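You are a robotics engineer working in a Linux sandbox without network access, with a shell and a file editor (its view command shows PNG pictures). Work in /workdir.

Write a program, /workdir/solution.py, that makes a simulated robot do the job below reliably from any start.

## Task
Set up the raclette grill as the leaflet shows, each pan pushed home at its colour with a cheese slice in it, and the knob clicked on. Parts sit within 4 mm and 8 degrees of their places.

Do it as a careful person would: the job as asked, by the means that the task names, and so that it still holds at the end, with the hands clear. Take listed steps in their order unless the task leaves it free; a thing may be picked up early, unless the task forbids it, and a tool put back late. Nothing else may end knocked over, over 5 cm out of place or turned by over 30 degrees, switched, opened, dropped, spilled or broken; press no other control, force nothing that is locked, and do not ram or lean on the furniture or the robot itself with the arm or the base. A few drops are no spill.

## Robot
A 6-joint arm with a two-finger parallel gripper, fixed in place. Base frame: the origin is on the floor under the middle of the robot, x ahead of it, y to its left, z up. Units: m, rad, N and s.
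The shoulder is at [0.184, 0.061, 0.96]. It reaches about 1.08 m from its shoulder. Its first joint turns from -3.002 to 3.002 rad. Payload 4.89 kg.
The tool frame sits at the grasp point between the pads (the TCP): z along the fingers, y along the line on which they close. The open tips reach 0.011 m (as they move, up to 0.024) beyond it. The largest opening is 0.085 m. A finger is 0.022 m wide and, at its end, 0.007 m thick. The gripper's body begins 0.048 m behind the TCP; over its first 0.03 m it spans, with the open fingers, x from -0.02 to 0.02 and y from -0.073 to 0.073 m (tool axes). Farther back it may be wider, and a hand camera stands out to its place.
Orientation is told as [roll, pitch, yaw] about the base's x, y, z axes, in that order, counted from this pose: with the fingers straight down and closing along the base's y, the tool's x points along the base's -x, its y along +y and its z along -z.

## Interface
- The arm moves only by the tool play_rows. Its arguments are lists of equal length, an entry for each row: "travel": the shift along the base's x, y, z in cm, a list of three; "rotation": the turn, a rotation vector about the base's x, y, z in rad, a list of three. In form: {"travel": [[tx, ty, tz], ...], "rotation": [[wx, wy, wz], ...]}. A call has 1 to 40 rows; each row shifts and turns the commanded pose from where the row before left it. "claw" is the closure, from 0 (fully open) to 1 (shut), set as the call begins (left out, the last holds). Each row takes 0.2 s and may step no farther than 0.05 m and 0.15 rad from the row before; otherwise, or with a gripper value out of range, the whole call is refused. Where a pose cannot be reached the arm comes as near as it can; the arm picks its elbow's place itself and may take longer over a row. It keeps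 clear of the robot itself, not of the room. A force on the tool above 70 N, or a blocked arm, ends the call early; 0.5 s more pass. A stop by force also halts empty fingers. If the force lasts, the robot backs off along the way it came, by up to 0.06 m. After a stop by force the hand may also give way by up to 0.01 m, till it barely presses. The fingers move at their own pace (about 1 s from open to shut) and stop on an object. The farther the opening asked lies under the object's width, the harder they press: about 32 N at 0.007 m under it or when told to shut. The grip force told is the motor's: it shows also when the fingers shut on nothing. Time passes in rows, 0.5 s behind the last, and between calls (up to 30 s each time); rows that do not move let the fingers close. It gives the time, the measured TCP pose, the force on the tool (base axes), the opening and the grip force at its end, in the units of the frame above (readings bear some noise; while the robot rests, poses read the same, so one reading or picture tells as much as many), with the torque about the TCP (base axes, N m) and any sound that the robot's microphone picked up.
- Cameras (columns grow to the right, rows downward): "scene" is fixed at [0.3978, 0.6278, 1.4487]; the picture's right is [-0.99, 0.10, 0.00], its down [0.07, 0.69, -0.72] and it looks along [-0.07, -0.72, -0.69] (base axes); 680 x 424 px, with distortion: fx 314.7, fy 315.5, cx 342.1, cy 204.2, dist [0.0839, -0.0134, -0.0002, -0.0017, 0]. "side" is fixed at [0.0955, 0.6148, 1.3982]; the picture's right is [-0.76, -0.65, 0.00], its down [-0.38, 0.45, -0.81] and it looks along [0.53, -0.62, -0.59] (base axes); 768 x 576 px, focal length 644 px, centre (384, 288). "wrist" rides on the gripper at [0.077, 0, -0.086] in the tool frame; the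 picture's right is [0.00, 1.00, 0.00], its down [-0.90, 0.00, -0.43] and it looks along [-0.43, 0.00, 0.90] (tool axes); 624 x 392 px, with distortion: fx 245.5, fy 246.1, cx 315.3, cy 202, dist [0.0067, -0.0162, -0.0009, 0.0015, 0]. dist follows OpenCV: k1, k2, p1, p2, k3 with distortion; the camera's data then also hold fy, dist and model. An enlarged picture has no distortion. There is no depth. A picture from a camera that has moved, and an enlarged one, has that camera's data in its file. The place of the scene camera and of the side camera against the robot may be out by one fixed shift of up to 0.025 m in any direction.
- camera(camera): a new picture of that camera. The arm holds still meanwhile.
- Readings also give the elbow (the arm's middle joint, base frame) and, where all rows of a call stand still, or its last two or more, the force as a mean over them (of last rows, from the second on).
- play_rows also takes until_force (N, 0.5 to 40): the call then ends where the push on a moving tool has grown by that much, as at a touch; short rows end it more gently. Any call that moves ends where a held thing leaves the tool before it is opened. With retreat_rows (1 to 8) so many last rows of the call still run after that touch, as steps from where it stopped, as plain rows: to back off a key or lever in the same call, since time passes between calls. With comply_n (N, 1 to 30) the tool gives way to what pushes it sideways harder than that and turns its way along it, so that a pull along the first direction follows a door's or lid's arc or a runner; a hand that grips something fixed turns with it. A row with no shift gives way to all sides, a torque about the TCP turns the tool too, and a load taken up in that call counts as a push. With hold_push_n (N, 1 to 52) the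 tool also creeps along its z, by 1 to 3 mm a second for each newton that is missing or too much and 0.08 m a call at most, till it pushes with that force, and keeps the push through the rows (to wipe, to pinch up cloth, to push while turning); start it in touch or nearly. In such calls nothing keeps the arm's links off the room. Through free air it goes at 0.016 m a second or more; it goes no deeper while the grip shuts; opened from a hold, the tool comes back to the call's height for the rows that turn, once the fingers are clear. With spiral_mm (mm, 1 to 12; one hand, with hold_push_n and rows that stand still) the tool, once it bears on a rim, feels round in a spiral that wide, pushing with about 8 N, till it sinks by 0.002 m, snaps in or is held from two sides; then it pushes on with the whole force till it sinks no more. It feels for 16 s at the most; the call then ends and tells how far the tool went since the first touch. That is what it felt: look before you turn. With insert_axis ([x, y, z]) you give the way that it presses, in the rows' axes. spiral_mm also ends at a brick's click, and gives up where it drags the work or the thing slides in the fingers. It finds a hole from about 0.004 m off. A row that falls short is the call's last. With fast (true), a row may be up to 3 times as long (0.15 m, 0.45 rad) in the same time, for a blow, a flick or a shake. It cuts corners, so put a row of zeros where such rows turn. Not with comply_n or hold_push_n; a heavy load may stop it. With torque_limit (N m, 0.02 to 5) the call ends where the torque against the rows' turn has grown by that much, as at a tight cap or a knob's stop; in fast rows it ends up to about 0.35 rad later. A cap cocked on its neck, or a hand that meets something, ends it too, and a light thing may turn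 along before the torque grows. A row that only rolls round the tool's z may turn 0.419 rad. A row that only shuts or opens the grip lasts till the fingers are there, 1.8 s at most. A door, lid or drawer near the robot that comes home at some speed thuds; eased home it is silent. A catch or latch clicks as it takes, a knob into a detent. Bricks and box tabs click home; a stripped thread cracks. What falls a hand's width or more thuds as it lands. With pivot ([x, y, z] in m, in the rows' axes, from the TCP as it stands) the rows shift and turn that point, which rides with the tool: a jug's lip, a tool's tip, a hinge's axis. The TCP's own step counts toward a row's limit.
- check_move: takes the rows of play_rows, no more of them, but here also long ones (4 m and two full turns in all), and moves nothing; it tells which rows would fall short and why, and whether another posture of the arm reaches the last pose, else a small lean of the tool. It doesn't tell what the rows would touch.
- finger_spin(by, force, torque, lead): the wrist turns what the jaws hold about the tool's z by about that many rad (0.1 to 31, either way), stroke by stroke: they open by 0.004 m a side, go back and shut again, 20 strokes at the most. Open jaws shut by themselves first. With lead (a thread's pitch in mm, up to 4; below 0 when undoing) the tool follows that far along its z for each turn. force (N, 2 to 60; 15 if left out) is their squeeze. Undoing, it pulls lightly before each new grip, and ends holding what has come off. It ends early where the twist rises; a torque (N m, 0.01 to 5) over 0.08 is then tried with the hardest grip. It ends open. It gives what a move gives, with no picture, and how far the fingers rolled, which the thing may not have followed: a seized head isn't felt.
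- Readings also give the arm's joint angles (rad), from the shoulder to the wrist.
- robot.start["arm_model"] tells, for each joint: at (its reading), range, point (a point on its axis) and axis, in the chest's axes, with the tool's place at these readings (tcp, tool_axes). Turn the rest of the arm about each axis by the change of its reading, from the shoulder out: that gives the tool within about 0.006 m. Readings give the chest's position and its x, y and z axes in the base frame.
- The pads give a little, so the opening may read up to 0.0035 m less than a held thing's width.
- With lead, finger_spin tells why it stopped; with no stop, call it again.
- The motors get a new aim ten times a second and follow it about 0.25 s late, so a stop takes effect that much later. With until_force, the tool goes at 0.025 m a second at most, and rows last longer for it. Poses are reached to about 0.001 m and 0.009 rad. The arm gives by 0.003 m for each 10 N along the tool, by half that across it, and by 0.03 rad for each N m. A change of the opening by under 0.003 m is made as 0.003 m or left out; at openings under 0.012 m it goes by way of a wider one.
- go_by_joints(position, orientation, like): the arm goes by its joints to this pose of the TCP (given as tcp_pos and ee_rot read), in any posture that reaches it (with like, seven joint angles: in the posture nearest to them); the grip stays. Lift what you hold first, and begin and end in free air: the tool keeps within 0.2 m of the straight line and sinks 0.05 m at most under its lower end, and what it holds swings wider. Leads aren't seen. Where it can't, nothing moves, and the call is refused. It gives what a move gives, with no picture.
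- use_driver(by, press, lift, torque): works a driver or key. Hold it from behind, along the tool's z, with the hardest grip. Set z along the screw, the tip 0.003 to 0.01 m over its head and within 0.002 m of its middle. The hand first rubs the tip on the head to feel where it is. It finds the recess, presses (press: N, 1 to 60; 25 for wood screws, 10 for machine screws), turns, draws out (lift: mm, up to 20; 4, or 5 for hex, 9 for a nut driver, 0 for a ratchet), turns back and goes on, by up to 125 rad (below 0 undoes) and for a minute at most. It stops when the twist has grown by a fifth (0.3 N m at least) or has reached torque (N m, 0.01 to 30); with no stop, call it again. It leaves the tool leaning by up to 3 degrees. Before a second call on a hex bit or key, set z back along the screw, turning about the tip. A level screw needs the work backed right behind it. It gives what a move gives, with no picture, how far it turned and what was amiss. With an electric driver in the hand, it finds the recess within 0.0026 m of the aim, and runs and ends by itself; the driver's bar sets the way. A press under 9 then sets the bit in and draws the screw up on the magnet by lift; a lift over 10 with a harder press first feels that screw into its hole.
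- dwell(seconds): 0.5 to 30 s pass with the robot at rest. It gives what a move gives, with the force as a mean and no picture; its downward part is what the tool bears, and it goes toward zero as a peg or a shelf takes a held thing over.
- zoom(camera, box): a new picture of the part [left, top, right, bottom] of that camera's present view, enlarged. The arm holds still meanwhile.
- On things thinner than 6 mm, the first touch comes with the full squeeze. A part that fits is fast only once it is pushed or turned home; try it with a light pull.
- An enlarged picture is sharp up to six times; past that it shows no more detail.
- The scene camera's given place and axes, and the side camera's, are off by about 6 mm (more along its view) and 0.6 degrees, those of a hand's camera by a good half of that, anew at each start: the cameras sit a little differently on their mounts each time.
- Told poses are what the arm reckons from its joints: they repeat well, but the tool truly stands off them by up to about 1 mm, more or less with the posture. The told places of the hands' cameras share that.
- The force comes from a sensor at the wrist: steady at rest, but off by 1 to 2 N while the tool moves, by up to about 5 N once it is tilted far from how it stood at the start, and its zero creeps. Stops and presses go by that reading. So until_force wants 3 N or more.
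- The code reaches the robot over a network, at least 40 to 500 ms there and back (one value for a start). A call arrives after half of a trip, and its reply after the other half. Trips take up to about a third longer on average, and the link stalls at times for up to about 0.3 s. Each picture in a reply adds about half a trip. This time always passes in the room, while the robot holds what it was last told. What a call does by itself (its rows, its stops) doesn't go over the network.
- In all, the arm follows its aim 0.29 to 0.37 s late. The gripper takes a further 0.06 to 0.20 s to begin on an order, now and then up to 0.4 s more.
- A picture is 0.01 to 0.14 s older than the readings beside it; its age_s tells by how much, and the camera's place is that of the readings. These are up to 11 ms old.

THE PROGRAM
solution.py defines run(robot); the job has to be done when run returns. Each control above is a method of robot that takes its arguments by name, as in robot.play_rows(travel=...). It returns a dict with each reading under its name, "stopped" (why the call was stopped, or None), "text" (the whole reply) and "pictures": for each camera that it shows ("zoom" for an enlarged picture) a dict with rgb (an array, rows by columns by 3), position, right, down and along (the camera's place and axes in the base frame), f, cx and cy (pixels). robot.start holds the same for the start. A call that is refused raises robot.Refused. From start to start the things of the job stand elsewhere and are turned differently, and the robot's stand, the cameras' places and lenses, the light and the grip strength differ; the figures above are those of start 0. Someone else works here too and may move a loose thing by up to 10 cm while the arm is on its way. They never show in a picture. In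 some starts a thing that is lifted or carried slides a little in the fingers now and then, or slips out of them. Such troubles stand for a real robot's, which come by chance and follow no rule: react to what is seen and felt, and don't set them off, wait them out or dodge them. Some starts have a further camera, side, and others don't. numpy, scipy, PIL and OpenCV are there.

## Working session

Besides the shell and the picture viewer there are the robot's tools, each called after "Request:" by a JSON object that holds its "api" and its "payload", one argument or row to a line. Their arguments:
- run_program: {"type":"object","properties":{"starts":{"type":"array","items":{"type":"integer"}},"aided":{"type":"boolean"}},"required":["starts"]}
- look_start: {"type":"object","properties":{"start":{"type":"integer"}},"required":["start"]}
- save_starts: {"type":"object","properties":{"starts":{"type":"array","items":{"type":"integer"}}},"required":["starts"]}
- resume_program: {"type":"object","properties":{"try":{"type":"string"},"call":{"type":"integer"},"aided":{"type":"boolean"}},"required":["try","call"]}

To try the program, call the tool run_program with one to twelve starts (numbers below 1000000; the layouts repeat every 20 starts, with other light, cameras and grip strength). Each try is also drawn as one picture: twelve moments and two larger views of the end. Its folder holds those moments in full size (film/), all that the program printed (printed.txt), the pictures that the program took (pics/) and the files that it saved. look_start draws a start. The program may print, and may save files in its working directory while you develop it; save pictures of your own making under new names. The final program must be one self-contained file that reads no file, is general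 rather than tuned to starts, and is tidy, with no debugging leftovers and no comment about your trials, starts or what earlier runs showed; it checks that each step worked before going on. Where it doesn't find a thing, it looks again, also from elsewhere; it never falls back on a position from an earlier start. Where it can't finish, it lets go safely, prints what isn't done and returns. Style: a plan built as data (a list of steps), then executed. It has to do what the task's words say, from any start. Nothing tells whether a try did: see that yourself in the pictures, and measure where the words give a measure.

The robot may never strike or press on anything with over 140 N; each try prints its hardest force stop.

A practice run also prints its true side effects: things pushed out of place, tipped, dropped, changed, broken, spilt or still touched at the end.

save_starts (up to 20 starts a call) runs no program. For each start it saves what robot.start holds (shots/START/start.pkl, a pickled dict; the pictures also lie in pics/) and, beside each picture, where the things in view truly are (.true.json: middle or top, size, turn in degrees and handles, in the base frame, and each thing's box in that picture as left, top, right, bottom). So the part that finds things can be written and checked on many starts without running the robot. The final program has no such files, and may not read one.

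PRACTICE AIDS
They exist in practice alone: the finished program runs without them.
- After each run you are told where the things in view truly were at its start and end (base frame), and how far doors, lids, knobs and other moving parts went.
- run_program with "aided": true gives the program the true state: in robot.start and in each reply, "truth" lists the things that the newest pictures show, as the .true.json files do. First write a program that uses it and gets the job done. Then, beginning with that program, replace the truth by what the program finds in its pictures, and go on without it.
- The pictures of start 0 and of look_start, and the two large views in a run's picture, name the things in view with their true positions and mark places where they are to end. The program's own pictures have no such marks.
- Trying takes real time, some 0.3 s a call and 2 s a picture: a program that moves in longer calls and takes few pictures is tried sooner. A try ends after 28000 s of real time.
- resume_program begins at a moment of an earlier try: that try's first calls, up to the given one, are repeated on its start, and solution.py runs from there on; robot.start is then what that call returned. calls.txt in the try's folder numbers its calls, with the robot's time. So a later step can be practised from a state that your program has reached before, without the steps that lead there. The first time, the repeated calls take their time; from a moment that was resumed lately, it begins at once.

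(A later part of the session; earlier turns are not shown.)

View /workdir/runs/017_start6/film.png

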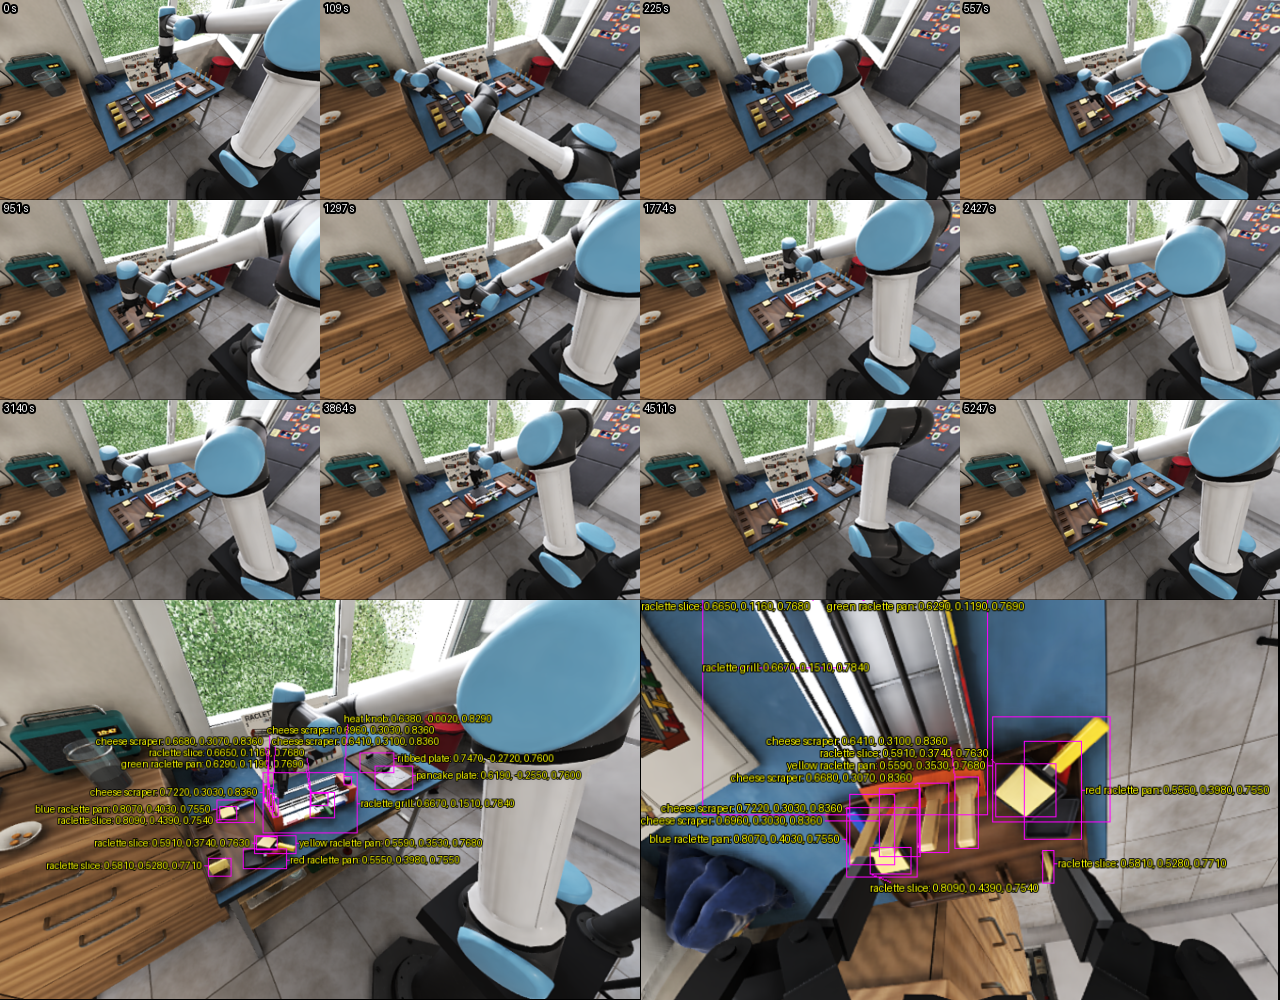

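```bash
cd /workdir; grep -v '^$' runs/017_start6/printed.txt | grep -v "candidates red\|FAIL study red" | awk '/set the ribbed plate on try 1/{p=1} p' | cut -c1-200 | head -150
```

```text
[3290s] set the ribbed plate on try 1
    choose 0 pick [ 793. -250.  782.  -90.    0.   -0.] put [720. 113. 850. -89.   0.   0.] 16
    fit fetch ribbed v[416] sup 0.62 d [ 0.3 -0.5  0.1] [0.  0.  0.1] err [ 0.8 -0.7  0.2] yaw -0.0 tilt 0.0/0
    move 5/8N free short [ 0.3  0.1 -0.3] F [-0.4, 0.7, -4.4] op 11.8 g 34.9
    fit put grill v[417] sup 0.92 d [ 0.2 -0.3  0. ] [ 0.  0. -0.] err [ 0.5 -0.2  0.1] yaw 0.0 tilt 0.0/0
    fit in_hand ribbed v[418] sup 0.58 d [ 3.   0.4 -0.7] [-0.4  0.2  0.5] err [1.  3.4 0.5] yaw -0.2 tilt 0.8/1
    move 1/4N TOUCH short [0.2 0.3 6.4] F [-1.4, 0.8, -3.4] op 11.8 g 34.2
    move 5/8N free short [-0.1 -0.1 -0. ] F [-1.0, 1.1, -3.6] op 11.8 g 35.0
    fit put grill v[419] sup 0.94 d [0.1 0.  0. ] [ 0.   0.  -0.1] err [ 0.6 -0.2  0.2] yaw -0.0 tilt 0.0/0
    fit in_hand ribbed v[420] sup 0.49 d [ 2.3  0.5 -1.5] [-0.6  0.4  0.2] err [1.5 5.6 2.7] yaw -0.5 tilt 1.3/0
    move 1/4N TOUCH short [ 0.3 -0.   7.7] F [-1.3, 0.8, -2.8] op 11.8 g 35.0
    move 5/8N free short [ 0.3 -0.5 -0.2] F [-1.4, 1.0, -3.3] op 11.8 g 34.6
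    fit put grill v[421] sup 0.94 d [-0.  -0.3  0. ] [ 0.  0. -0.] err [ 0.6 -0.5  0.2] yaw -0.0 tilt 0.0/0
    fit in_hand ribbed v[422] sup 0.27->0.47#2 d [-5.2  0.3 -0.4] [-0.2  0.3  0.3] err [2.  0.2 2.5] yaw -0.7 tilt 0.5/1
    move 1/4N TOUCH short [ 0.1 -0.3  8.3] F [-1.5, 0.4, -2.7] op 11.8 g 34.7
    move 5/8N free short [ 0.1 -0.7 -0.3] F [-1.4, 1.0, -3.4] op 11.8 g 34.9
    fit put grill v[423] sup 0.94 d [-0.   0.3  0. ] [0. 0. 0.] err [ 0.6 -0.2  0.2] yaw -0.0 tilt 0.0/0
    fit in_hand ribbed v[424] sup 0.52->0.56#3 d [ 3.6  0.2 -0.2] [0.1 0.4 0.2] err [1.7 3.7 2.3] yaw -1.3 tilt 0.0/2
    move 1/4N TOUCH short [ 0.2 -0.9  8.3] F [-0.8, 0.6, -2.4] op 11.8 g 34.9
    move 5/8N free short [-0.2 -0.2 -0.3] F [-1.0, 0.9, -3.7] op 11.8 g 34.8
    fit put grill v[425] sup 0.94 d [ 0.1 -0.2 -0. ] [ 0. -0. -0.] err [ 0.7 -0.4  0.2] yaw -0.0 tilt 0.0/0
    FAIL in_hand ribbed v[426] sup 0.40(max 0.44) d [0. 0. 0.] [ 0. -0. -0.] err [2.5 3.5 3.1] yaw -1.2 tilt 0.1/2
To set the ribbed plate on: the ribbed plate is not in the fingers as it should be.
    FAIL in_hand ribbed v[427] sup 0.39(max 0.44) d [0. 0. 0.] [ 0. -0. -0.] err [2.5 3.4 3.1] yaw -1.2 tilt 0.1/2
    move 2/4N TOUCH short [0.2 0.4 5.2] F [-1.7, 1.6, -3.3] op 11.8 g 34.2
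    UNDONE [363.   67.4 -62.9] [ 0.1 -0.  -1.1]
[3398s] set the ribbed plate on try 2
    fit study ribbed v[428, 429] sup 0.34->0.57#5 d [-0.1 -3.5 -5. ] [-0.2  0.   1.1] err [1.  0.3 0.2] yaw -0.1 tilt 0.3/0
    choose 0 pick [ 794. -253.  782.  -89.    0.   -0.] put [721. 112. 850. -89.   0.   0.] 16
    fit fetch ribbed v[430] sup 0.61 d [-0.2  0.1 -0.1] [0.  0.  0.2] err [0.7 0.4 0.2] yaw 0.1 tilt 0.3/0
    move 5/8N free short [ 0.4 -0.1 -0.1] F [-1.4, 0.9, -3.8] op 11.8 g 34.4
    fit put grill v[431] sup 0.95 d [-0.   0.2  0. ] [0. 0. 0.] err [ 0.7 -0.2  0.2] yaw 0.0 tilt 0.0/0
    fit in_hand ribbed v[432] sup 0.52->0.57#1 d [ 4.2  0.5 -1.9] [-0.3  0.3  0.4] err [1.4 4.5 1.5] yaw -0.2 tilt 0.4/0
    move 1/4N TOUCH short [-0.4  0.5  7.4] F [-1.1, 0.9, -2.1] op 11.8 g 35.1
    move 5/8N free short [ 0.2  0.4 -0.5] F [-1.2, 1.5, -3.7] op 11.8 g 34.5
    fit put grill v[433] sup 0.95 d [ 0.1 -0.1 -0. ] [-0. -0. -0.] err [ 0.8 -0.3  0.2] yaw -0.0 tilt 0.0/0
    fit in_hand ribbed v[434] sup 0.27->0.53#2 d [-4.5  0.3 -0.1] [-0.3  0.2  0.1] err [2.3 0.2 2.3] yaw -0.3 tilt 0.8/0
    move 1/4N TOUCH short [-0.8 -0.3  3.7] F [-1.6, 1.2, -3.3] op 11.8 g 34.5
    move 5/8N free short [ 0.6 -0.2  0. ] F [-1.0, -0.1, -3.6] op 11.8 g 34.6
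    fit put grill v[435] sup 0.95 d [-0.1  0.1  0. ] [ 0. -0.  0.] err [ 0.7 -0.3  0.2] yaw -0.0 tilt 0.0/0
    fit in_hand ribbed v[436] sup 0.45->0.58#1 d [ 4.1  0.4 -0.7] [-0.3  0.4  0.3] err [1.9 4.6 2.6] yaw -1.2 tilt 0.8/1
    move 1/4N TOUCH short [ 0.  -0.3  8.5] F [-0.3, 0.9, -3.2] op 11.8 g 34.9
    move 5/8N free short [ 0.   0.1 -0.3] F [-1.2, 1.2, -3.4] op 11.8 g 35.0
    fit put grill v[437] sup 0.95 d [-0.  -0.2  0. ] [ 0.  0. -0.] err [ 0.7 -0.5  0.2] yaw -0.0 tilt 0.0/0
    fit in_hand ribbed v[438] sup 0.28->0.45#2 d [-4.2  0.4 -0.7] [-0.2  0.1  0.2] err [2.6 0.3 3.8] yaw -1.4 tilt 0.4/1
    move 1/4N TOUCH short [0.  0.5 7.6] F [-1.1, 0.8, -3.0] op 11.8 g 34.6
    move 5/8N free short [-0.3  0.4 -0.2] F [-1.3, 0.8, -3.7] op 11.8 g 34.9
    fit put grill v[439] sup 0.94 d [-0.1  0.2 -0. ] [-0. -0.  0.] err [ 0.5 -0.3  0.2] yaw 0.0 tilt 0.0/0
    fit in_hand ribbed v[440] sup 0.42->0.56#1 d [ 4.7  0.3 -1.1] [-0.1  0.6  0.2] err [2.5 5.  4.5] yaw -1.6 tilt 0.6/2
    move 1/4N TOUCH short [ 0.2 -0.1 10. ] F [-1.0, 1.0, -3.3] op 11.8 g 34.6
    move 5/8N free short [-0.1  0.6 -0.1] F [-1.5, 1.2, -3.4] op 11.8 g 34.2
    fit put grill v[441] sup 0.94 d [-0.  0. -0.] [-0. -0. -0.] err [ 0.5 -0.3  0.2] yaw 0.0 tilt 0.0/0
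    FAIL in_hand ribbed v[442] sup 0.29(max 0.38) d [0. 0. 0.] [-0. -0. -0.] err [2.7 5.3 3.9] yaw -1.1 tilt 0.2/2
To set the ribbed plate on: the ribbed plate is not in the fingers as it should be.
    FAIL in_hand ribbed v[443] sup 0.29(max 0.39) d [0. 0. 0.] [-0. -0.  0.] err [2.7 5.3 3.9] yaw -1.1 tilt 0.2/2
    move 2/4N TOUCH short [0.1 0.3 6.8] F [-1.0, 0.8, -2.8] op 11.8 g 34.3
    UNDONE [366.6  67.  -61.1] [-0.1 -0.2  0.5]
[3539s] set the ribbed plate on try 3
    fit study ribbed v[444, 445] sup 0.31->0.59#5 d [-0.5 -4.9 -6.7] [ 0.3 -0.1  1.4] err [ 1.2 -0.4  0.4] yaw -0.0 tilt 0.2/0
    choose 0 pick [ 793. -256.  782.  -87.    0.    0.] put [720. 113. 850. -89.   0.   0.] 16
    fit fetch ribbed v[446] sup 0.64 d [ 0.1 -0.2  0. ] [0. 0. 0.] err [ 1.3 -0.6  0.4] yaw -0.0 tilt 0.2/0
    move 5/8N free short [-0.2 -0.2  0.1] F [-0.9, -0.1, -3.6] op 11.8 g 34.6
    fit put grill v[447] sup 0.94 d [ 0.2 -0.  -0. ] [-0.  0. -0.] err [ 0.7 -0.3  0.2] yaw -0.0 tilt 0.0/0
    fit in_hand ribbed v[448] sup 0.60 d [ 3.2  0.3 -1.2] [-0.3  0.1  0.3] err [1.2 3.4 0.9] yaw -0.3 tilt 0.3/0
    move 1/4N TOUCH short [-0.   0.3  7. ] F [-1.8, 0.5, -2.4] op 11.8 g 35.7
    move 5/8N free short [-0.1 -0.3 -0.2] F [-0.9, 0.5, -3.6] op 11.8 g 35.0
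    fit put grill v[449] sup 0.95 d [0.1 0.  0. ] [0. 0. 0.] err [ 0.8 -0.3  0.2] yaw -0.0 tilt 0.0/0
    fit in_hand ribbed v[450] sup 0.41->0.53#2 d [-3.2  0.4 -0.5] [-0.3  0.   0.1] err [ 1.7 -0.1  1.3] yaw -0.4 tilt 0.3/0
    move 1/4N TOUCH short [0.6 0.3 3.5] F [-1.0, 0.5, -2.9] op 11.8 g 34.9
    move 5/8N free short [-0.4  0.2  0.1] F [-0.9, 0.7, -3.8] op 11.8 g 34.8
    fit put grill v[451] sup 0.94 d [-0.1  0.  -0. ] [-0. -0.  0.] err [ 0.7 -0.3  0.2] yaw 0.0 tilt 0.0/0
    fit in_hand ribbed v[452] sup 0.56 d [ 3.2  0.2 -0.2] [-0.1  0.2  0.2] err [1.8 3.4 1.9] yaw -1.2 tilt 0.5/1
    move 1/4N TOUCH short [ 0.6 -0.5  8.1] F [-0.7, 0.9, -2.8] op 11.8 g 35.0
    move 5/8N free short [-0.6  0.5  0.3] F [-1.4, 0.8, -3.2] op 11.8 g 35.7
    fit put grill v[453] sup 0.94 d [ 0.1 -0.2  0. ] [ 0.  0. -0.] err [ 0.8 -0.4  0.2] yaw -0.0 tilt 0.0/0
    fit in_hand ribbed v[454] sup 0.42->0.47#2 d [-3.3  0.4 -0.6] [-0.2  0.6  0.4] err [ 2.5 -0.3  2.7] yaw -1.6 tilt 0.6/1
    move 1/4N TOUCH short [ 0.3 -0.3  6.8] F [-1.2, 1.3, -2.6] op 11.8 g 34.9
    move 5/8N free short [ 0.2 -0.  -0.8] F [-1.1, 1.0, -3.9] op 11.8 g 34.9
    fit put grill v[455] sup 0.94 d [-0.   0.1 -0. ] [-0. -0.  0.] err [ 0.7 -0.4  0.2] yaw 0.0 tilt 0.0/0
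    fit in_hand ribbed v[456] sup 0.53 d [ 3.5  0.3 -1.1] [-0.1  1.2  0.6] err [1.9 3.5 3.5] yaw -1.7 tilt 1.3/1
    move 1/4N TOUCH short [-0.1  0.   9.8] F [-1.5, 0.5, -2.6] op 11.8 g 35.0
    move 5/8N free short [ 0.1 -0.4 -0.3] F [-1.0, 0.3, -3.2] op 11.8 g 34.6
    fit put grill v[457] sup 0.95 d [0.  0.1 0. ] [ 0.  0. -0.] err [ 0.8 -0.2  0.2] yaw -0.0 tilt 0.0/0
    FAIL in_hand ribbed v[458] sup 0.41(max 0.43) d [0. 0. 0.] [0. 0. 0.] err [2.5 3.4 3.8] yaw -2.2 tilt 0.5/2
To set the ribbed plate on: the ribbed plate is not in the fingers as it should be.
    FAIL in_hand ribbed v[459] sup 0.40(max 0.42) d [0. 0. 0.] [0. 0. 0.] err [2.5 3.4 3.8] yaw -2.2 tilt 0.5/2
    move 2/4N TOUCH short [0.9 0.4 6.3] F [-1.2, 0.8, -3.6] op 11.8 g 34.4
    UNDONE [371.2  67.3 -61.5] [0.1 0.1 2. ]
[3680s] set the ribbed plate on try 4
    fit study ribbed v[460, 461] sup 0.33->0.60#5 d [-0.5 -3.3 -6.4] [ 0.  -0.   1.8] err [ 0.8 -0.5  0.3] yaw -0.2 tilt 0.2/0
    choose 0 pick [ 794. -258.  782.  -85.    0.    0.] put [721. 113. 850. -89.   0.   0.] 16
    fit fetch ribbed v[462] sup 0.62 d [-0.4 -0.   0. ] [0. 0. 0.] err [ 0.4 -0.5  0.3] yaw -0.2 tilt 0.2/0
    move 5/8N free short [-0.4 -0.3  0.3] F [-0.8, 0.5, -3.5] op 11.8 g 34.5
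    fit put grill v[463] sup 0.94 d [ 0.2 -0.3  0. ] [ 0.  0. -0.] err [ 1.  -0.5  0.2] yaw -0.0 tilt 0.0/0
    fit in_hand ribbed v[464] sup 0.62 d [ 3.1  0.4 -1.2] [-0.3  0.4  0.3] err [1.3 3.1 1. ] yaw -0.3 tilt 0.7/0
    move 1/4N TOUCH short [ 0.1 -0.1  6.6] F [-1.0, 0.5, -2.7] op 11.8 g 35.1
    move 5/8N free short [-0.2 -0.  -0.2] F [-1.1, 0.8, -3.8] op 11.8 g 34.8
    fit put grill v[465] sup 0.94 d [-0.3  0.2  0. ] [-0. -0.  0.] err [ 0.7 -0.3  0.2] yaw 0.0 tilt 0.0/0
    fit in_hand ribbed v[466] sup 0.31->0.52#2 d [-3.4  0.4 -0.4] [-0.3 -0.1  0.2] err [ 1.5 -0.3  1.5] yaw -0.5 tilt 0.1/1
    move 1/4N TOUCH short [0.5 0.1 3.5] F [-1.3, 0.1, -2.7] op 11.8 g 34.6
    move 5/8N free short [-0.4  0.1 -0.2] F [-1.4, 0.1, -4.3] op 11.8 g 34.7
    fit put grill v[467] sup 0.94 d [0.1 0.  0. ] [0. 0. 0.] err [ 0.8 -0.3  0.2] yaw 0.0 tilt 0.0/0
    fit in_hand ribbed v[468] sup 0.57 d [ 3.4  0.4 -0.6] [-0.2  0.4  0.4] err [2.1 3.3 2.6] yaw -1.4 tilt 0.9/0
    move 1/4N TOUCH short [ 0.1 -0.6  8.2] F [-1.5, 0.6, -3.6] op 11.8 g 34.5
    move 5/8N free short [-0.3  0.1  0.3] F [-0.9, 0.5, -4.3] op 11.8 g 35.1
    fit put grill v[469] sup 0.94 d [-0.1 -0.   0. ] [ 0. -0. -0.] err [ 0.6 -0.4  0.2] yaw 0.0 tilt 0.0/0
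    fit in_hand ribbed v[470] sup 0.41->0.50#2 d [-3.3  0.3 -0.9] [-0.1 -0.3 -0.2] err [ 1.8 -0.1  3.1] yaw -1.3 tilt 0.5/1
    move 1/4N TOUCH short [-0.2  0.2  6.8] F [-1.5, 0.5, -3.5] op 11.8 g 34.7
    move 5/8N free short [-0.2  0.6  0.6] F [-1.0, 0.3, -3.9] op 11.8 g 34.8
    fit put grill v[471] sup 0.94 d [ 0.1  0.2 -0. ] [-0. -0. -0.] err [ 0.8 -0.2  0.2] yaw -0.0 tilt 0.0/0
    fit in_hand ribbed v[472] sup 0.38->0.53#1 d [ 3.8  0.4 -0.8] [-0.1  1.   0.5] err [2.6 3.7 3.5] yaw -1.1 tilt 1.1/1
    move 5/4N TOUCH short [ 0.2 -0.4  0.5] F [-0.8, 0.1, -4.1] op 11.8 g 35.3
    move 1/4N TOUCH short [ 0.  -0.1  9.4] F [-1.3, 0.7, -4.3] op 11.8 g 35.2
    move 5/8N free short [ 0.4  0.1 -0.1] F [-1.2, 0.0, -4.6] op 11.8 g 34.4
    fit put grill v[473] sup 0.94 d [-0.1 -0.1  0. ] [ 0. -0.  0.] err [ 0.7 -0.3  0.2] yaw -0.0 tilt 0.0/0
    FAIL in_hand ribbed v[474] sup 0.31(max 0.42) d [0. 0. 0.] [ 0. -0.  0.] err [2.2 3.7 4.2] yaw -1.2 tilt 0.1/2
To set the ribbed plate on: the ribbed plate is not in the fingers as it should be.
    FAIL in_hand ribbed v[475] sup 0.32(max 0.42) d [0. 0. 0.] [-0. -0.  0.] err [2.2 3.7 4.2] yaw -1.2 tilt 0.1/2
    move 2/4N TOUCH short [0.  0.3 5. ] F [-1.8, 0.5, -3.7] op 11.8 g 34.8
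    UNDONE [373.9  66.5 -62.8] [0.1 0.5 4. ]
[3821s] set the ribbed plate on try 5
    fit study ribbed v[476, 477] sup 0.57 d [-1.6 -3.7 -2.9] [0.  0.  1.6] err [-0.1  0.   2.5] yaw 0.5 tilt 0.5/0
    choose 0 pick [ 792. -260.  784.  -83.    0.    1.] put [720. 112. 850. -89.   0.   0.] 16
    fit fetch ribbed v[478] sup 0.64 d [ 1.2 -0.3 -0.4] [ 0.  -0.  -0.1] err [ 1.  -0.2  2.1] yaw 0.4 tilt 0.6/0
    move 5/8N free short [-0.3 -0.4 -0.2] F [-1.9, 0.4, -4.5] op 11.8 g 35.2
    fit put grill v[479] sup 0.93 d [ 0.1 -0.3  0. ] [0. 0. 0.] err [ 0.8 -0.7  0.2] yaw 0.0 tilt 0.0/0
    fit in_hand ribbed v[480] sup 0.63 d [3.1 0.6 0.5] [-0.6 -0.5  0.3] err [1.  3.2 1.5] yaw -0.3 tilt 0.7/1
    move 1/4N TOUCH short [0.4 0.1 8.1] F [-1.6, -0.3, -3.0] op 11.8 g 34.9
    move 5/8N free short [-0.5 -0.2 -0.5] F [-1.3, 0.2, -4.6] op 11.8 g 34.8
    fit put grill v[481] sup 0.94 d [-0.1  0.2  0. ] [ 0. -0. -0.] err [ 0.7 -0.5  0.3] yaw 0.0 tilt 0.0/0
    fit in_hand ribbed v[482] sup 0.39->0.54#2 d [-3.4  0.3 -0.5] [-0.2  0.3  0.3] err [2.1 0.1 2.2] yaw -0.4 tilt 0.7/0
    move 1/4N TOUCH short [0.5 0.4 4.1] F [-1.9, -0.1, -3.7] op 11.8 g 34.9
    move 5/8N free short [ 0.2 -0.1 -0.3] F [-1.0, -0.1, -4.0] op 11.8 g 35.3
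    fit put grill v[483] sup 0.94 d [-0.1  0.1  0. ] [0. 0. 0.] err [ 0.6 -0.4  0.3] yaw 0.0 tilt 0.0/0
    fit in_hand ribbed v[484] sup 0.45->0.58#1 d [ 4.   0.4 -0.8] [-0.3  0.5  0.3] err [2.3 3.4 3. ] yaw -1.2 tilt 0.6/1
    move 1/4N TOUCH short [ 0.3 -0.6  8.9] F [-1.5, 0.0, -3.2] op 11.8 g 34.9
    move 5/8N free short [-0.1  0.5 -0.5] F [-2.1, 0.1, -4.4] op 11.8 g 34.8
    fit put grill v[485] sup 0.94 d [0.1 0.1 0. ] [ 0. -0. -0.] err [ 0.7 -0.2  0.3] yaw 0.0 tilt 0.0/0
    FAIL in_hand ribbed v[486] sup 0.38(max 0.43) d [0. 0. 0.] [-0. -0. -0.] err [1.8 4.3 2.4] yaw -1.2 tilt 0.2/1
To set the ribbed plate on: the ribbed plate is not in the fingers as it should be.
    FAIL in_hand ribbed v[487] sup 0.38(max 0.43) d [0. 0. 0.] [-0. -0. -0.] err [1.8 4.3 2.4] yaw -1.2 tilt 0.2/1
    move 2/4N TOUCH short [-0.5 -0.1  2.1] F [-1.0, 0.2, -3.1] op 11.8 g 34.9
    UNDONE [378.3  65.4 -64. ] [0.  0.6 5.6]
[3932s] set the ribbed plate on try 6
    fit study ribbed v[488, 489] sup 0.61 d [-0.4 -3.7 -2.3] [0.  0.  1.1] err [ 0.1 -0.2  1.9] yaw -0.3 tilt 0.6/0
    choose 0 pick [ 792. -263.  783.  -82.    0.    1.] put [720. 113. 850. -89.   0.   0.] 16
    fit fetch ribbed v[490] sup 0.66 d [ 1.   0.  -0.3] [ 0.  -0.  -0.2] err [ 1.1 -0.2  1.6] yaw -0.5 tilt 0.6/0
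    move 5/8N free short [ 0.4  0.4 -0.3] F [-1.9, -0.3, -3.5] op 11.8 g 34.6
    fit put grill v[491] sup 0.94 d [-0.  -0.2 -0. ] [-0. -0.  0.] err [ 0.7 -0.5  0.3] yaw 0.0 tilt 0.0/0
    fit in_hand ribbed v[492] sup 0.53->0.59#1 d [ 4.3  0.7 -0.2] [-0.7 -0.6  0.3] err [0.9 4.9 1.5] yaw -0.2 tilt 0.6/1
```

```bash
cd /workdir; grep -v '^$' runs/017_start6/printed.txt | grep -v "candidates red\|FAIL study red" | awk '/set the ribbed plate on try 6/{p=1} p' | grep -n "^\[\|^To \|FAIL.*grill\|candidates grill\|  ! \|DONE" | cut -c1-220 | head -70
```

```text
1:[3932s] set the ribbed plate on try 6
28:To set the ribbed plate on: the ribbed plate is not in the fingers as it should be.
31:    UNDONE [381.8  65.7 -63.6] [0.2 1.  6.3]
32:[4074s] set the pancake plate on try 1
61:To set the pancake plate on: the pancake plate does not go in.
64:    UNDONE [223.6 -70.  -57.9] [-0.  -0.1 -1.2]
65:[4199s] set the pancake plate on try 2
72:To set the pancake plate on: the pancake plate is not in the fingers as it should be.
75:    UNDONE [220.8 -71.  -52.1] [-0.1  1.7  0.4]
76:[4258s] set the pancake plate on try 3
105:To set the pancake plate on: the pancake plate does not go in.
108:    UNDONE [229.  -69.1 -65.5] [-0.9 -0.8  1.7]
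109:[4384s] set the pancake plate on try 4
138:To set the pancake plate on: the pancake plate does not go in.
141:    UNDONE [228.8 -67.  -66.2] [-1.1 -0.4  2. ]
142:[4511s] set the pancake plate on try 5
171:To set the pancake plate on: the pancake plate does not go in.
173:    UNDONE [229.2 -65.3 -67.1] [-0.7 -0.4  2.3]
174:[4637s] set the pancake plate on try 6
203:To set the pancake plate on: the pancake plate does not go in.
206:    UNDONE [228.4 -63.2 -66.7] [-0.6 -0.5  2.4]
207:[4763s] click the knob on try 1
211:    FAIL put grill v[589] sup 0.31(max 0.35) d [0. 0. 0.] [ 0.  0. -0.] err [   9.9 -107.8    0.2] yaw 6.0 tilt 0.0/0
212:To click the knob on: the grill is not where it was.
215:    UNDONE [262.  154.1 -70.5] [-0.1 -0.  -1.6]
216:[4807s] click the knob on try 2
217:    FAIL study grill v[591, 592] sup 0.10(max 0.12) d [0. 0. 0.] [ 0.  0. -0.] err [   9.9 -107.8    0.2] yaw 6.0 tilt 0.0/0
218:    candidates grill v[593, 594] [(np.float64(0.61), [668.0, 150.0, 740.0], 0), (np.float64(0.41), [662.0, 152.0, 740.0], 0), (np.float64(0.16), [642.0, 155.0, 740.0], 0)] truth [([0.667, 0.151, 0.784], -95.0, 0)]
247:      ! 4977s heard: snap
251:    DONE [-0.1 -0.1  0.4] [-0.3  0.1  0.6]
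252:[4996s] stand scraper 1 in its slot try 1
261:    DONE [0.2 0.3 0.1] [-1.1 -0.1 -0.6]
262:[5058s] stand scraper 2 in its slot try 1
271:    DONE [ 0.8 -0.5 -0.1] [ 1.1  0.  -0.5]
272:[5121s] stand scraper 3 in its slot try 1
281:    DONE [ 0.3  0.  -0.2] [ 0.6 -0.2 -0.5]
282:[5184s] stand scraper 4 in its slot try 1
291:    DONE [-0.4  0.5 -0.1] [-0.7 -0.2 -0.4]
```

```bash
cd /workdir; grep -v '^$' runs/017_start6/printed.txt | grep -v "candidates red\|FAIL study red" | awk '/set the pancake plate on try 6/{p=1} p' | cut -c1-200 | sed -n '24,60p'; head -3 runs/017_start6/calls.txt | cut -c1-300; awk '{ for(i=1;i<=NF;i++) if ($i ~ /^4[78][0-9][0-9]\./) {print; break} }' runs/017_start6/calls.txt | cut -c1-170 | sed -n '25,75p'
```

```text
    move 5/4N TOUCH short [-0.6 -0.   5. ] F [-2.1, -0.1, -2.7] op 11.8 g 34.9
    move 5/8N free short [ 0.1 -0.3 -0.2] F [-2.2, 0.2, -3.3] op 11.8 g 34.5
    fit put grill v[585] sup 0.75 d [ 0. -0.  0.] [-0. -0. -0.] err [   9.9 -107.8    0.2] yaw 6.0 tilt 0.0/0
    fit in_hand pancake v[586] sup 0.67 d [ 0.  0. -0.] [ 0. -0. -0.] err [ 0.6 -0.4  0. ] yaw -0.2 tilt 0.4/0
    move 5/4N TOUCH short [-0.3 -0.3  4.4] F [-1.7, 1.0, -2.4] op 11.8 g 34.7
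    move 5/8N free short [-0.2 -0.4  0.1] F [-2.0, 0.2, -2.9] op 11.8 g 35.1
To set the pancake plate on: the pancake plate does not go in.
    fit in_hand pancake v[587] sup 0.67 d [ 0.   0.  -0.1] [ 0.1  0.  -0. ] err [ 0.7 -0.3  0.4] yaw 0.4 tilt 0.3/0
    move 2/4N TOUCH short [1.3 0.8 1.2] F [-2.0, -0.8, -2.3] op 11.8 g 34.7
    UNDONE [228.4 -63.2 -66.7] [-0.6 -0.5  2.4]
[4763s] click the knob on try 1
    choose 0 pick [ 824. -371.  779.   -0.    0.   -0.] put [ 665. -112.  852.    1.    0.   -0.] 16
    fit fetch knob v[588] sup 0.58 d [-1.   0.9 -0. ] [-0.  0. -0.] err [ 0.4 -0.2  0.1] yaw -0.5 tilt 0.0/0
    move 5/8N free short [ 0.  -0.3  0.4] F [-2.0, 0.0, -0.9] op 27.8 g 34.8
    FAIL put grill v[589] sup 0.31(max 0.35) d [0. 0. 0.] [ 0.  0. -0.] err [   9.9 -107.8    0.2] yaw 6.0 tilt 0.0/0
To click the knob on: the grill is not where it was.
    fit in_hand knob v[590] sup 0.71 d [2.5 0.  1.9] [-0.   1.2  0. ] err [-2.1  0.   2.6] yaw -2.1 tilt 1.7/0
    move 2/4N TOUCH short [ 0.4 -1.   2.4] F [-2.4, 0.0, 0.3] op 25.9 g 34.8
    UNDONE [262.  154.1 -70.5] [-0.1 -0.  -1.6]
[4807s] click the knob on try 2
    FAIL study grill v[591, 592] sup 0.10(max 0.12) d [0. 0. 0.] [ 0.  0. -0.] err [   9.9 -107.8    0.2] yaw 6.0 tilt 0.0/0
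    candidates grill v[593, 594] [(np.float64(0.61), [668.0, 150.0, 740.0], 0), (np.float64(0.41), [662.0, 152.0, 740.0], 0), (np.float64(0.16), [642.0, 155.0, 740.0], 0)] truth [([0.667, 0.151, 0.784
    fit study grill v[595, 596] sup 0.75 d [0.2 0.9 0.2] [ 0.  -0.  -0.2] err [ 0.8  0.4 -0.2] yaw -0.4 tilt 0.0/0
    fit study knob v[597, 598] sup 0.53->0.64#5 d [ 2.9  0.3 -3. ] [ 4.5 -1.5 -3.1] err [ 0.7  0.2 -0.5] yaw -5.7 tilt 4.7/0
    choose 1 pick [ 826. -373.  778.   41.    2.   -4.] put [639.  -2. 852.  40.   0.  -0.] 16
    fit fetch knob v[599] sup 0.59 d [-0.6  0.1  0. ] [-0. -0. -0.] err [ 0.1  0.3 -0.4] yaw -5.7 tilt 4.7/0
    move 5/8N free short [-0.2  0.   0. ] F [-2.1, -0.5, -0.9] op 27.8 g 34.8
    fit put grill v[600] sup 0.75 d [-0.1 -1.1 -0. ] [ 0.  -0.   0.1] err [ 0.7 -0.7 -0.2] yaw -0.3 tilt 0.0/0
    fit in_hand knob v[601] sup 0.64 d [ 1.5 -0.1  0.3] [ 0.1  1.3 -0. ] err [-1.7 -1.2  2. ] yaw -3.6 tilt 1.3/4
    move 1.5/6N TOUCH short [-0.1 -0.3  3.7] F [-2.0, -0.2, -0.4] op 26.6 g 34.8
    move 5/8N free short [-0.7  0.   0.5] F [-1.9, -0.2, -0.8] op 26.6 g 35.1
    fit put grill v[602] sup 0.72 d [-0.2 -0.1 -0. ] [ 0. -0.  0.] err [ 0.6 -0.8 -0.3] yaw -0.3 tilt 0.0/0
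    fit in_hand knob v[603] sup 0.64 d [-0. -0.  0.] [ 0.   0.3 -0. ] err [-1.6 -1.5  1.2] yaw -3.7 tilt 0.2/2
    move 1.5/6N TOUCH short [-0.   0.3  3.7] F [-1.9, 0.0, -0.4] op 26.6 g 34.7
    move 5/8N free short [ 0.5 -0.2 -0.1] F [-1.5, -0.1, -0.8] op 26.6 g 34.6
    fit put grill v[604] sup 0.74 d [-0.1 -0.2 -0. ] [ 0. -0.  0.] err [ 0.5 -1.  -0.3] yaw -0.3 tilt 0.0/0
    fit in_hand knob v[605] sup 0.63 d [-0.1 -0.   0.1] [ 0.   0.2 -0. ] err [-0.7 -1.7  1.6] yaw -3.3 tilt 0.3/2
1 1.7 s play_rows
2 3.3 s dwell
3 3.6 s zoom
2686 4733.9 s play_rows
2687 4735.9 s play_rows
2688 4736.2 s check_move
2689 4738.4 s play_rows
2690 4740.0 s dwell
2691 4740.4 s zoom
2692 4742.2 s dwell
2693 4742.6 s zoom
2694 4744.3 s play_rows
2695 4746.1 s play_rows
2696 4748.1 s play_rows
2697 4749.7 s dwell
2698 4750.1 s zoom
2699 4750.9 s check_move
2700 4755.3 s play_rows
2701 4759.7 s play_rows
2702 4761.2 s play_rows
2703 4763.2 s play_rows
2704 4765.4 s play_rows
2705 4765.8 s check_move
2706 4766.2 s check_move
2707 4770.8 s play_rows
2708 4772.4 s dwell
2709 4772.7 s zoom
2710 4775.1 s play_rows
2711 4776.5 s play_rows
2712 4779.1 s play_rows
2713 4780.9 s play_rows
2714 4782.6 s play_rows
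2715 4785.2 s play_rows
2716 4785.6 s check_move
2717 4790.2 s play_rows
2718 4791.8 s dwell
2719 4792.1 s zoom
2720 4794.3 s dwell
2721 4794.6 s zoom
2722 4795.1 s check_move
2723 4799.7 s play_rows
2724 4803.8 s play_rows
2725 4805.3 s play_rows
2726 4807.3 s play_rows
2727 4809.1 s play_rows
2728 4809.5 s check_move
2729 4813.9 s play_rows
2730 4815.5 s dwell
2731 4815.8 s zoom
2732 4816.3 s check_move
2733 4820.9 s play_rows
2734 4822.5 s dwell
2735 4822.8 s zoom
2736 4825.1 s check_move
```

```bash
cd /workdir; grep -v '^$' runs/017_start6/printed.txt | grep -v "candidates red\|FAIL study red" | awk '/set the pancake plate on try 1/{p=1} /click the knob/{p=0} p' | grep "^\[\|grill\|TOUCH\|  ! " | cut -c1-150 | head -50
```

```text
[4074s] set the pancake plate on try 1
    fit put grill v[505] sup 0.85 d [-0.   0.2 -0. ] [0. 0. 0.] err [ 0.9 -0.1  0.3] yaw 0.0 tilt 0.0/0
    move 1/4N TOUCH short [-0.1  0.1  7.1] F [-2.6, 0.4, -2.6] op 11.8 g 34.9
    fit put grill v[507] sup 0.84 d [-0.   0.2 -0. ] [0. 0. 0.] err [0.9 0.1 0.2] yaw 0.0 tilt 0.0/0
    move 1/4N TOUCH short [0.  0.1 7.1] F [-2.7, 0.2, -3.2] op 11.8 g 34.9
    fit put grill v[509] sup 0.81 d [-0.   0.1 -0. ] [0. 0. 0.] err [0.9 0.1 0.2] yaw 0.1 tilt 0.0/0
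    move 1/4N TOUCH short [0.2 0.2 6.8] F [-2.0, 0.6, -3.2] op 11.8 g 35.1
    fit put grill v[511] sup 0.82 d [-0.  0. -0.] [0. 0. 0.] err [0.9 0.1 0.2] yaw 0.1 tilt 0.0/0
    move 5/4N TOUCH short [-0.1 -0.6  0.5] F [-2.1, 0.3, -2.8] op 11.8 g 35.1
    move 1/4N TOUCH short [ 0.1 -0.5  9.8] F [-2.7, 0.4, -2.7] op 11.8 g 34.3
    fit put grill v[513] sup 0.84 d [-0.   0.1 -0. ] [ 0.  0. -0.] err [0.9 0.2 0.2] yaw 0.0 tilt 0.0/0
    move 1/4N TOUCH short [0.1 0.1 9.9] F [-1.6, 0.6, -2.4] op 11.8 g 35.3
    fit put grill v[515] sup 0.79 d [-0.  0. -0.] [0. 0. 0.] err [0.9 0.2 0.2] yaw 0.0 tilt 0.0/0
    move 5/4N TOUCH short [ 0.4 -0.3  1.3] F [-2.7, -0.2, -3.6] op 11.8 g 35.1
    move 2/4N TOUCH short [0.4 0.4 9.8] F [-2.6, 0.2, -3.5] op 11.8 g 35.0
[4199s] set the pancake plate on try 2
    fit put grill v[521] sup 0.86 d [0. 0. 0.] [-0.  0.  0.] err [   9.9 -107.8    0.2] yaw 6.0 tilt 0.0/0
    move 2/4N TOUCH short [-0.7  2.2 15.5] F [-1.7, 0.5, -3.2] op 11.8 g 34.6
[4258s] set the pancake plate on try 3
    fit put grill v[527] sup 0.77 d [ 0. -0.  0.] [-0. -0. -0.] err [   9.9 -107.8    0.2] yaw 6.0 tilt 0.0/0
    move 5/4N TOUCH short [ 0.5 -0.2  4.2] F [-2.2, 0.5, -3.6] op 11.8 g 35.2
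    fit put grill v[529] sup 0.77 d [ 0. -0.  0.] [-0. -0. -0.] err [   9.9 -107.8    0.2] yaw 6.0 tilt 0.0/0
    move 5/4N TOUCH short [-0.2 -0.2  5.2] F [-2.6, 0.5, -3.6] op 11.8 g 35.2
    fit put grill v[531] sup 0.77 d [ 0. -0.  0.] [-0. -0. -0.] err [   9.9 -107.8    0.2] yaw 6.0 tilt 0.0/0
    move 5/4N TOUCH short [-1.   0.3  5.1] F [-2.1, 0.6, -2.9] op 11.8 g 34.8
    fit put grill v[533] sup 0.75 d [ 0. -0.  0.] [-0. -0. -0.] err [   9.9 -107.8    0.2] yaw 6.0 tilt 0.0/0
    move 5/4N TOUCH short [-0.3 -0.1  4.9] F [-2.9, 0.9, -2.8] op 11.8 g 35.0
    fit put grill v[535] sup 0.77 d [ 0. -0.  0.] [-0. -0. -0.] err [   9.9 -107.8    0.2] yaw 6.0 tilt 0.0/0
    move 5/4N TOUCH short [ 0.1 -0.1  5.5] F [-2.3, 0.7, -3.6] op 11.8 g 34.8
    fit put grill v[537] sup 0.77 d [-0.  0. -0.] [0. 0. 0.] err [   9.9 -107.8    0.2] yaw 6.0 tilt 0.0/0
    move 5/4N TOUCH short [ 0.1 -0.3  5.4] F [-2.6, 1.0, -3.5] op 11.8 g 35.0
    move 2/4N TOUCH short [0.3 0.1 1.9] F [-2.7, 0.9, -2.7] op 11.8 g 35.1
[4384s] set the pancake plate on try 4
    fit put grill v[543] sup 0.77 d [ 0. -0.  0.] [-0. -0. -0.] err [   9.9 -107.8    0.2] yaw 6.0 tilt 0.0/0
    move 5/4N TOUCH short [ 0.1 -0.   4.4] F [-2.3, 0.6, -3.2] op 11.8 g 35.0
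    fit put grill v[545] sup 0.75 d [ 0.  0. -0.] [0. 0. 0.] err [   9.9 -107.8    0.2] yaw 6.0 tilt 0.0/0
    move 5/4N TOUCH short [-0.1 -0.5  4.9] F [-2.1, 0.9, -3.4] op 11.8 g 34.7
    fit put grill v[547] sup 0.77 d [-0.  0. -0.] [0. 0. 0.] err [   9.9 -107.8    0.2] yaw 6.0 tilt 0.0/0
    move 5/4N TOUCH short [-0.4  0.1  5.2] F [-2.4, 0.3, -3.4] op 11.8 g 34.9
    fit put grill v[549] sup 0.75 d [-0.  0. -0.] [ 0.  0. -0.] err [   9.9 -107.8    0.2] yaw 6.0 tilt 0.0/0
    move 5/4N TOUCH short [-0.9  0.1  5.5] F [-2.8, 0.5, -3.4] op 11.8 g 35.1
    fit put grill v[551] sup 0.75 d [ 0.  0. -0.] [0. 0. 0.] err [   9.9 -107.8    0.2] yaw 6.0 tilt 0.0/0
    move 5/4N TOUCH short [-0.2 -0.4  4.8] F [-2.2, -0.1, -3.0] op 11.8 g 35.0
    fit put grill v[553] sup 0.75 d [ 0.  0. -0.] [0. 0. 0.] err [   9.9 -107.8    0.2] yaw 6.0 tilt 0.0/0
    move 5/4N TOUCH short [-0.6  0.6  5.2] F [-2.6, 0.4, -3.0] op 11.8 g 34.4
    move 2/4N TOUCH short [0.6 0.3 0.9] F [-2.6, 0.2, -2.5] op 11.8 g 34.4
[4511s] set the pancake plate on try 5
    fit put grill v[559] sup 0.77 d [ 0. -0.  0.] [-0. -0. -0.] err [   9.9 -107.8    0.2] yaw 6.0 tilt 0.0/0
    move 5/4N TOUCH short [ 0.2 -0.1  3.7] F [-1.8, -0.2, -3.3] op 11.8 g 35.1
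    fit put grill v[561] sup 0.77 d [ 0. -0.  0.] [-0. -0. -0.] err [   9.9 -107.8    0.2] yaw 6.0 tilt 0.0/0
```

```bash
cd /workdir; grep -v '^$' runs/017_start6/printed.txt | grep -v "candidates red\|FAIL study red" | awk '/set the pancake plate on try 1/{p=1} /set the pancake plate on try 3/{p=0} p' | tail -16 | cut -c1-170; cd dev; python v.py 017_start6 515 517 518 519 520 521 522 523 524
```

```text
    move 5/8N free short [ 0.1  0.  -0. ] F [-2.8, 0.5, -3.4] op 11.8 g 34.6
To set the pancake plate on: the pancake plate does not go in.
    fit in_hand pancake v[517] sup 0.59 d [ 0.5  0.2 -0.5] [-0.2  0.4  0.3] err [2.1 0.1 2.9] yaw -2.5 tilt 0.9/2
    move 2/4N TOUCH short [0.4 0.4 9.8] F [-2.6, 0.2, -3.5] op 11.8 g 35.0
    UNDONE [223.6 -70.  -57.9] [-0.  -0.1 -1.2]
[4199s] set the pancake plate on try 2
    fit study pancake v[518, 519] sup 0.29->0.58#5 d [-0.  -1.2 -9.5] [0.9 0.1 3.1] err [ 1.3 -0.8  0.7] yaw -0.1 tilt 0.8/0
    choose 0 pick [ 657. -250.  782.  -87.   -0.    1.] put [723. -25. 850. -89.   0.   0.] 16
    fit fetch pancake v[520] sup 0.80 d [-0.3  0.1 -0.2] [ 0.  -0.  -0.3] err [ 1.  -0.7  0.5] yaw -0.4 tilt 0.8/0
    move 5/8N free short [0.  0.2 0.2] F [-2.7, 0.1, -3.8] op 11.8 g 35.0
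    fit put grill v[521] sup 0.86 d [0. 0. 0.] [-0.  0.  0.] err [   9.9 -107.8    0.2] yaw 6.0 tilt 0.0/0
    FAIL in_hand pancake v[522] sup 0.17(max 0.26) d [0. 0. 0.] [ 0. -0.  0.] err [-5.  21.   5.1] yaw -21.0 tilt 0.8/17
To set the pancake plate on: the pancake plate is not in the fingers as it should be.
    FAIL in_hand pancake v[523] sup 0.16(max 0.26) d [0. 0. 0.] [ 0. -0. -0.] err [-4.8 21.   5.1] yaw -21.0 tilt 0.8/17
    move 2/4N TOUCH short [-0.7  2.2 15.5] F [-1.7, 0.5, -3.2] op 11.8 g 34.6
    UNDONE [220.8 -71.  -52.1] [-0.1  1.7  0.4]
```

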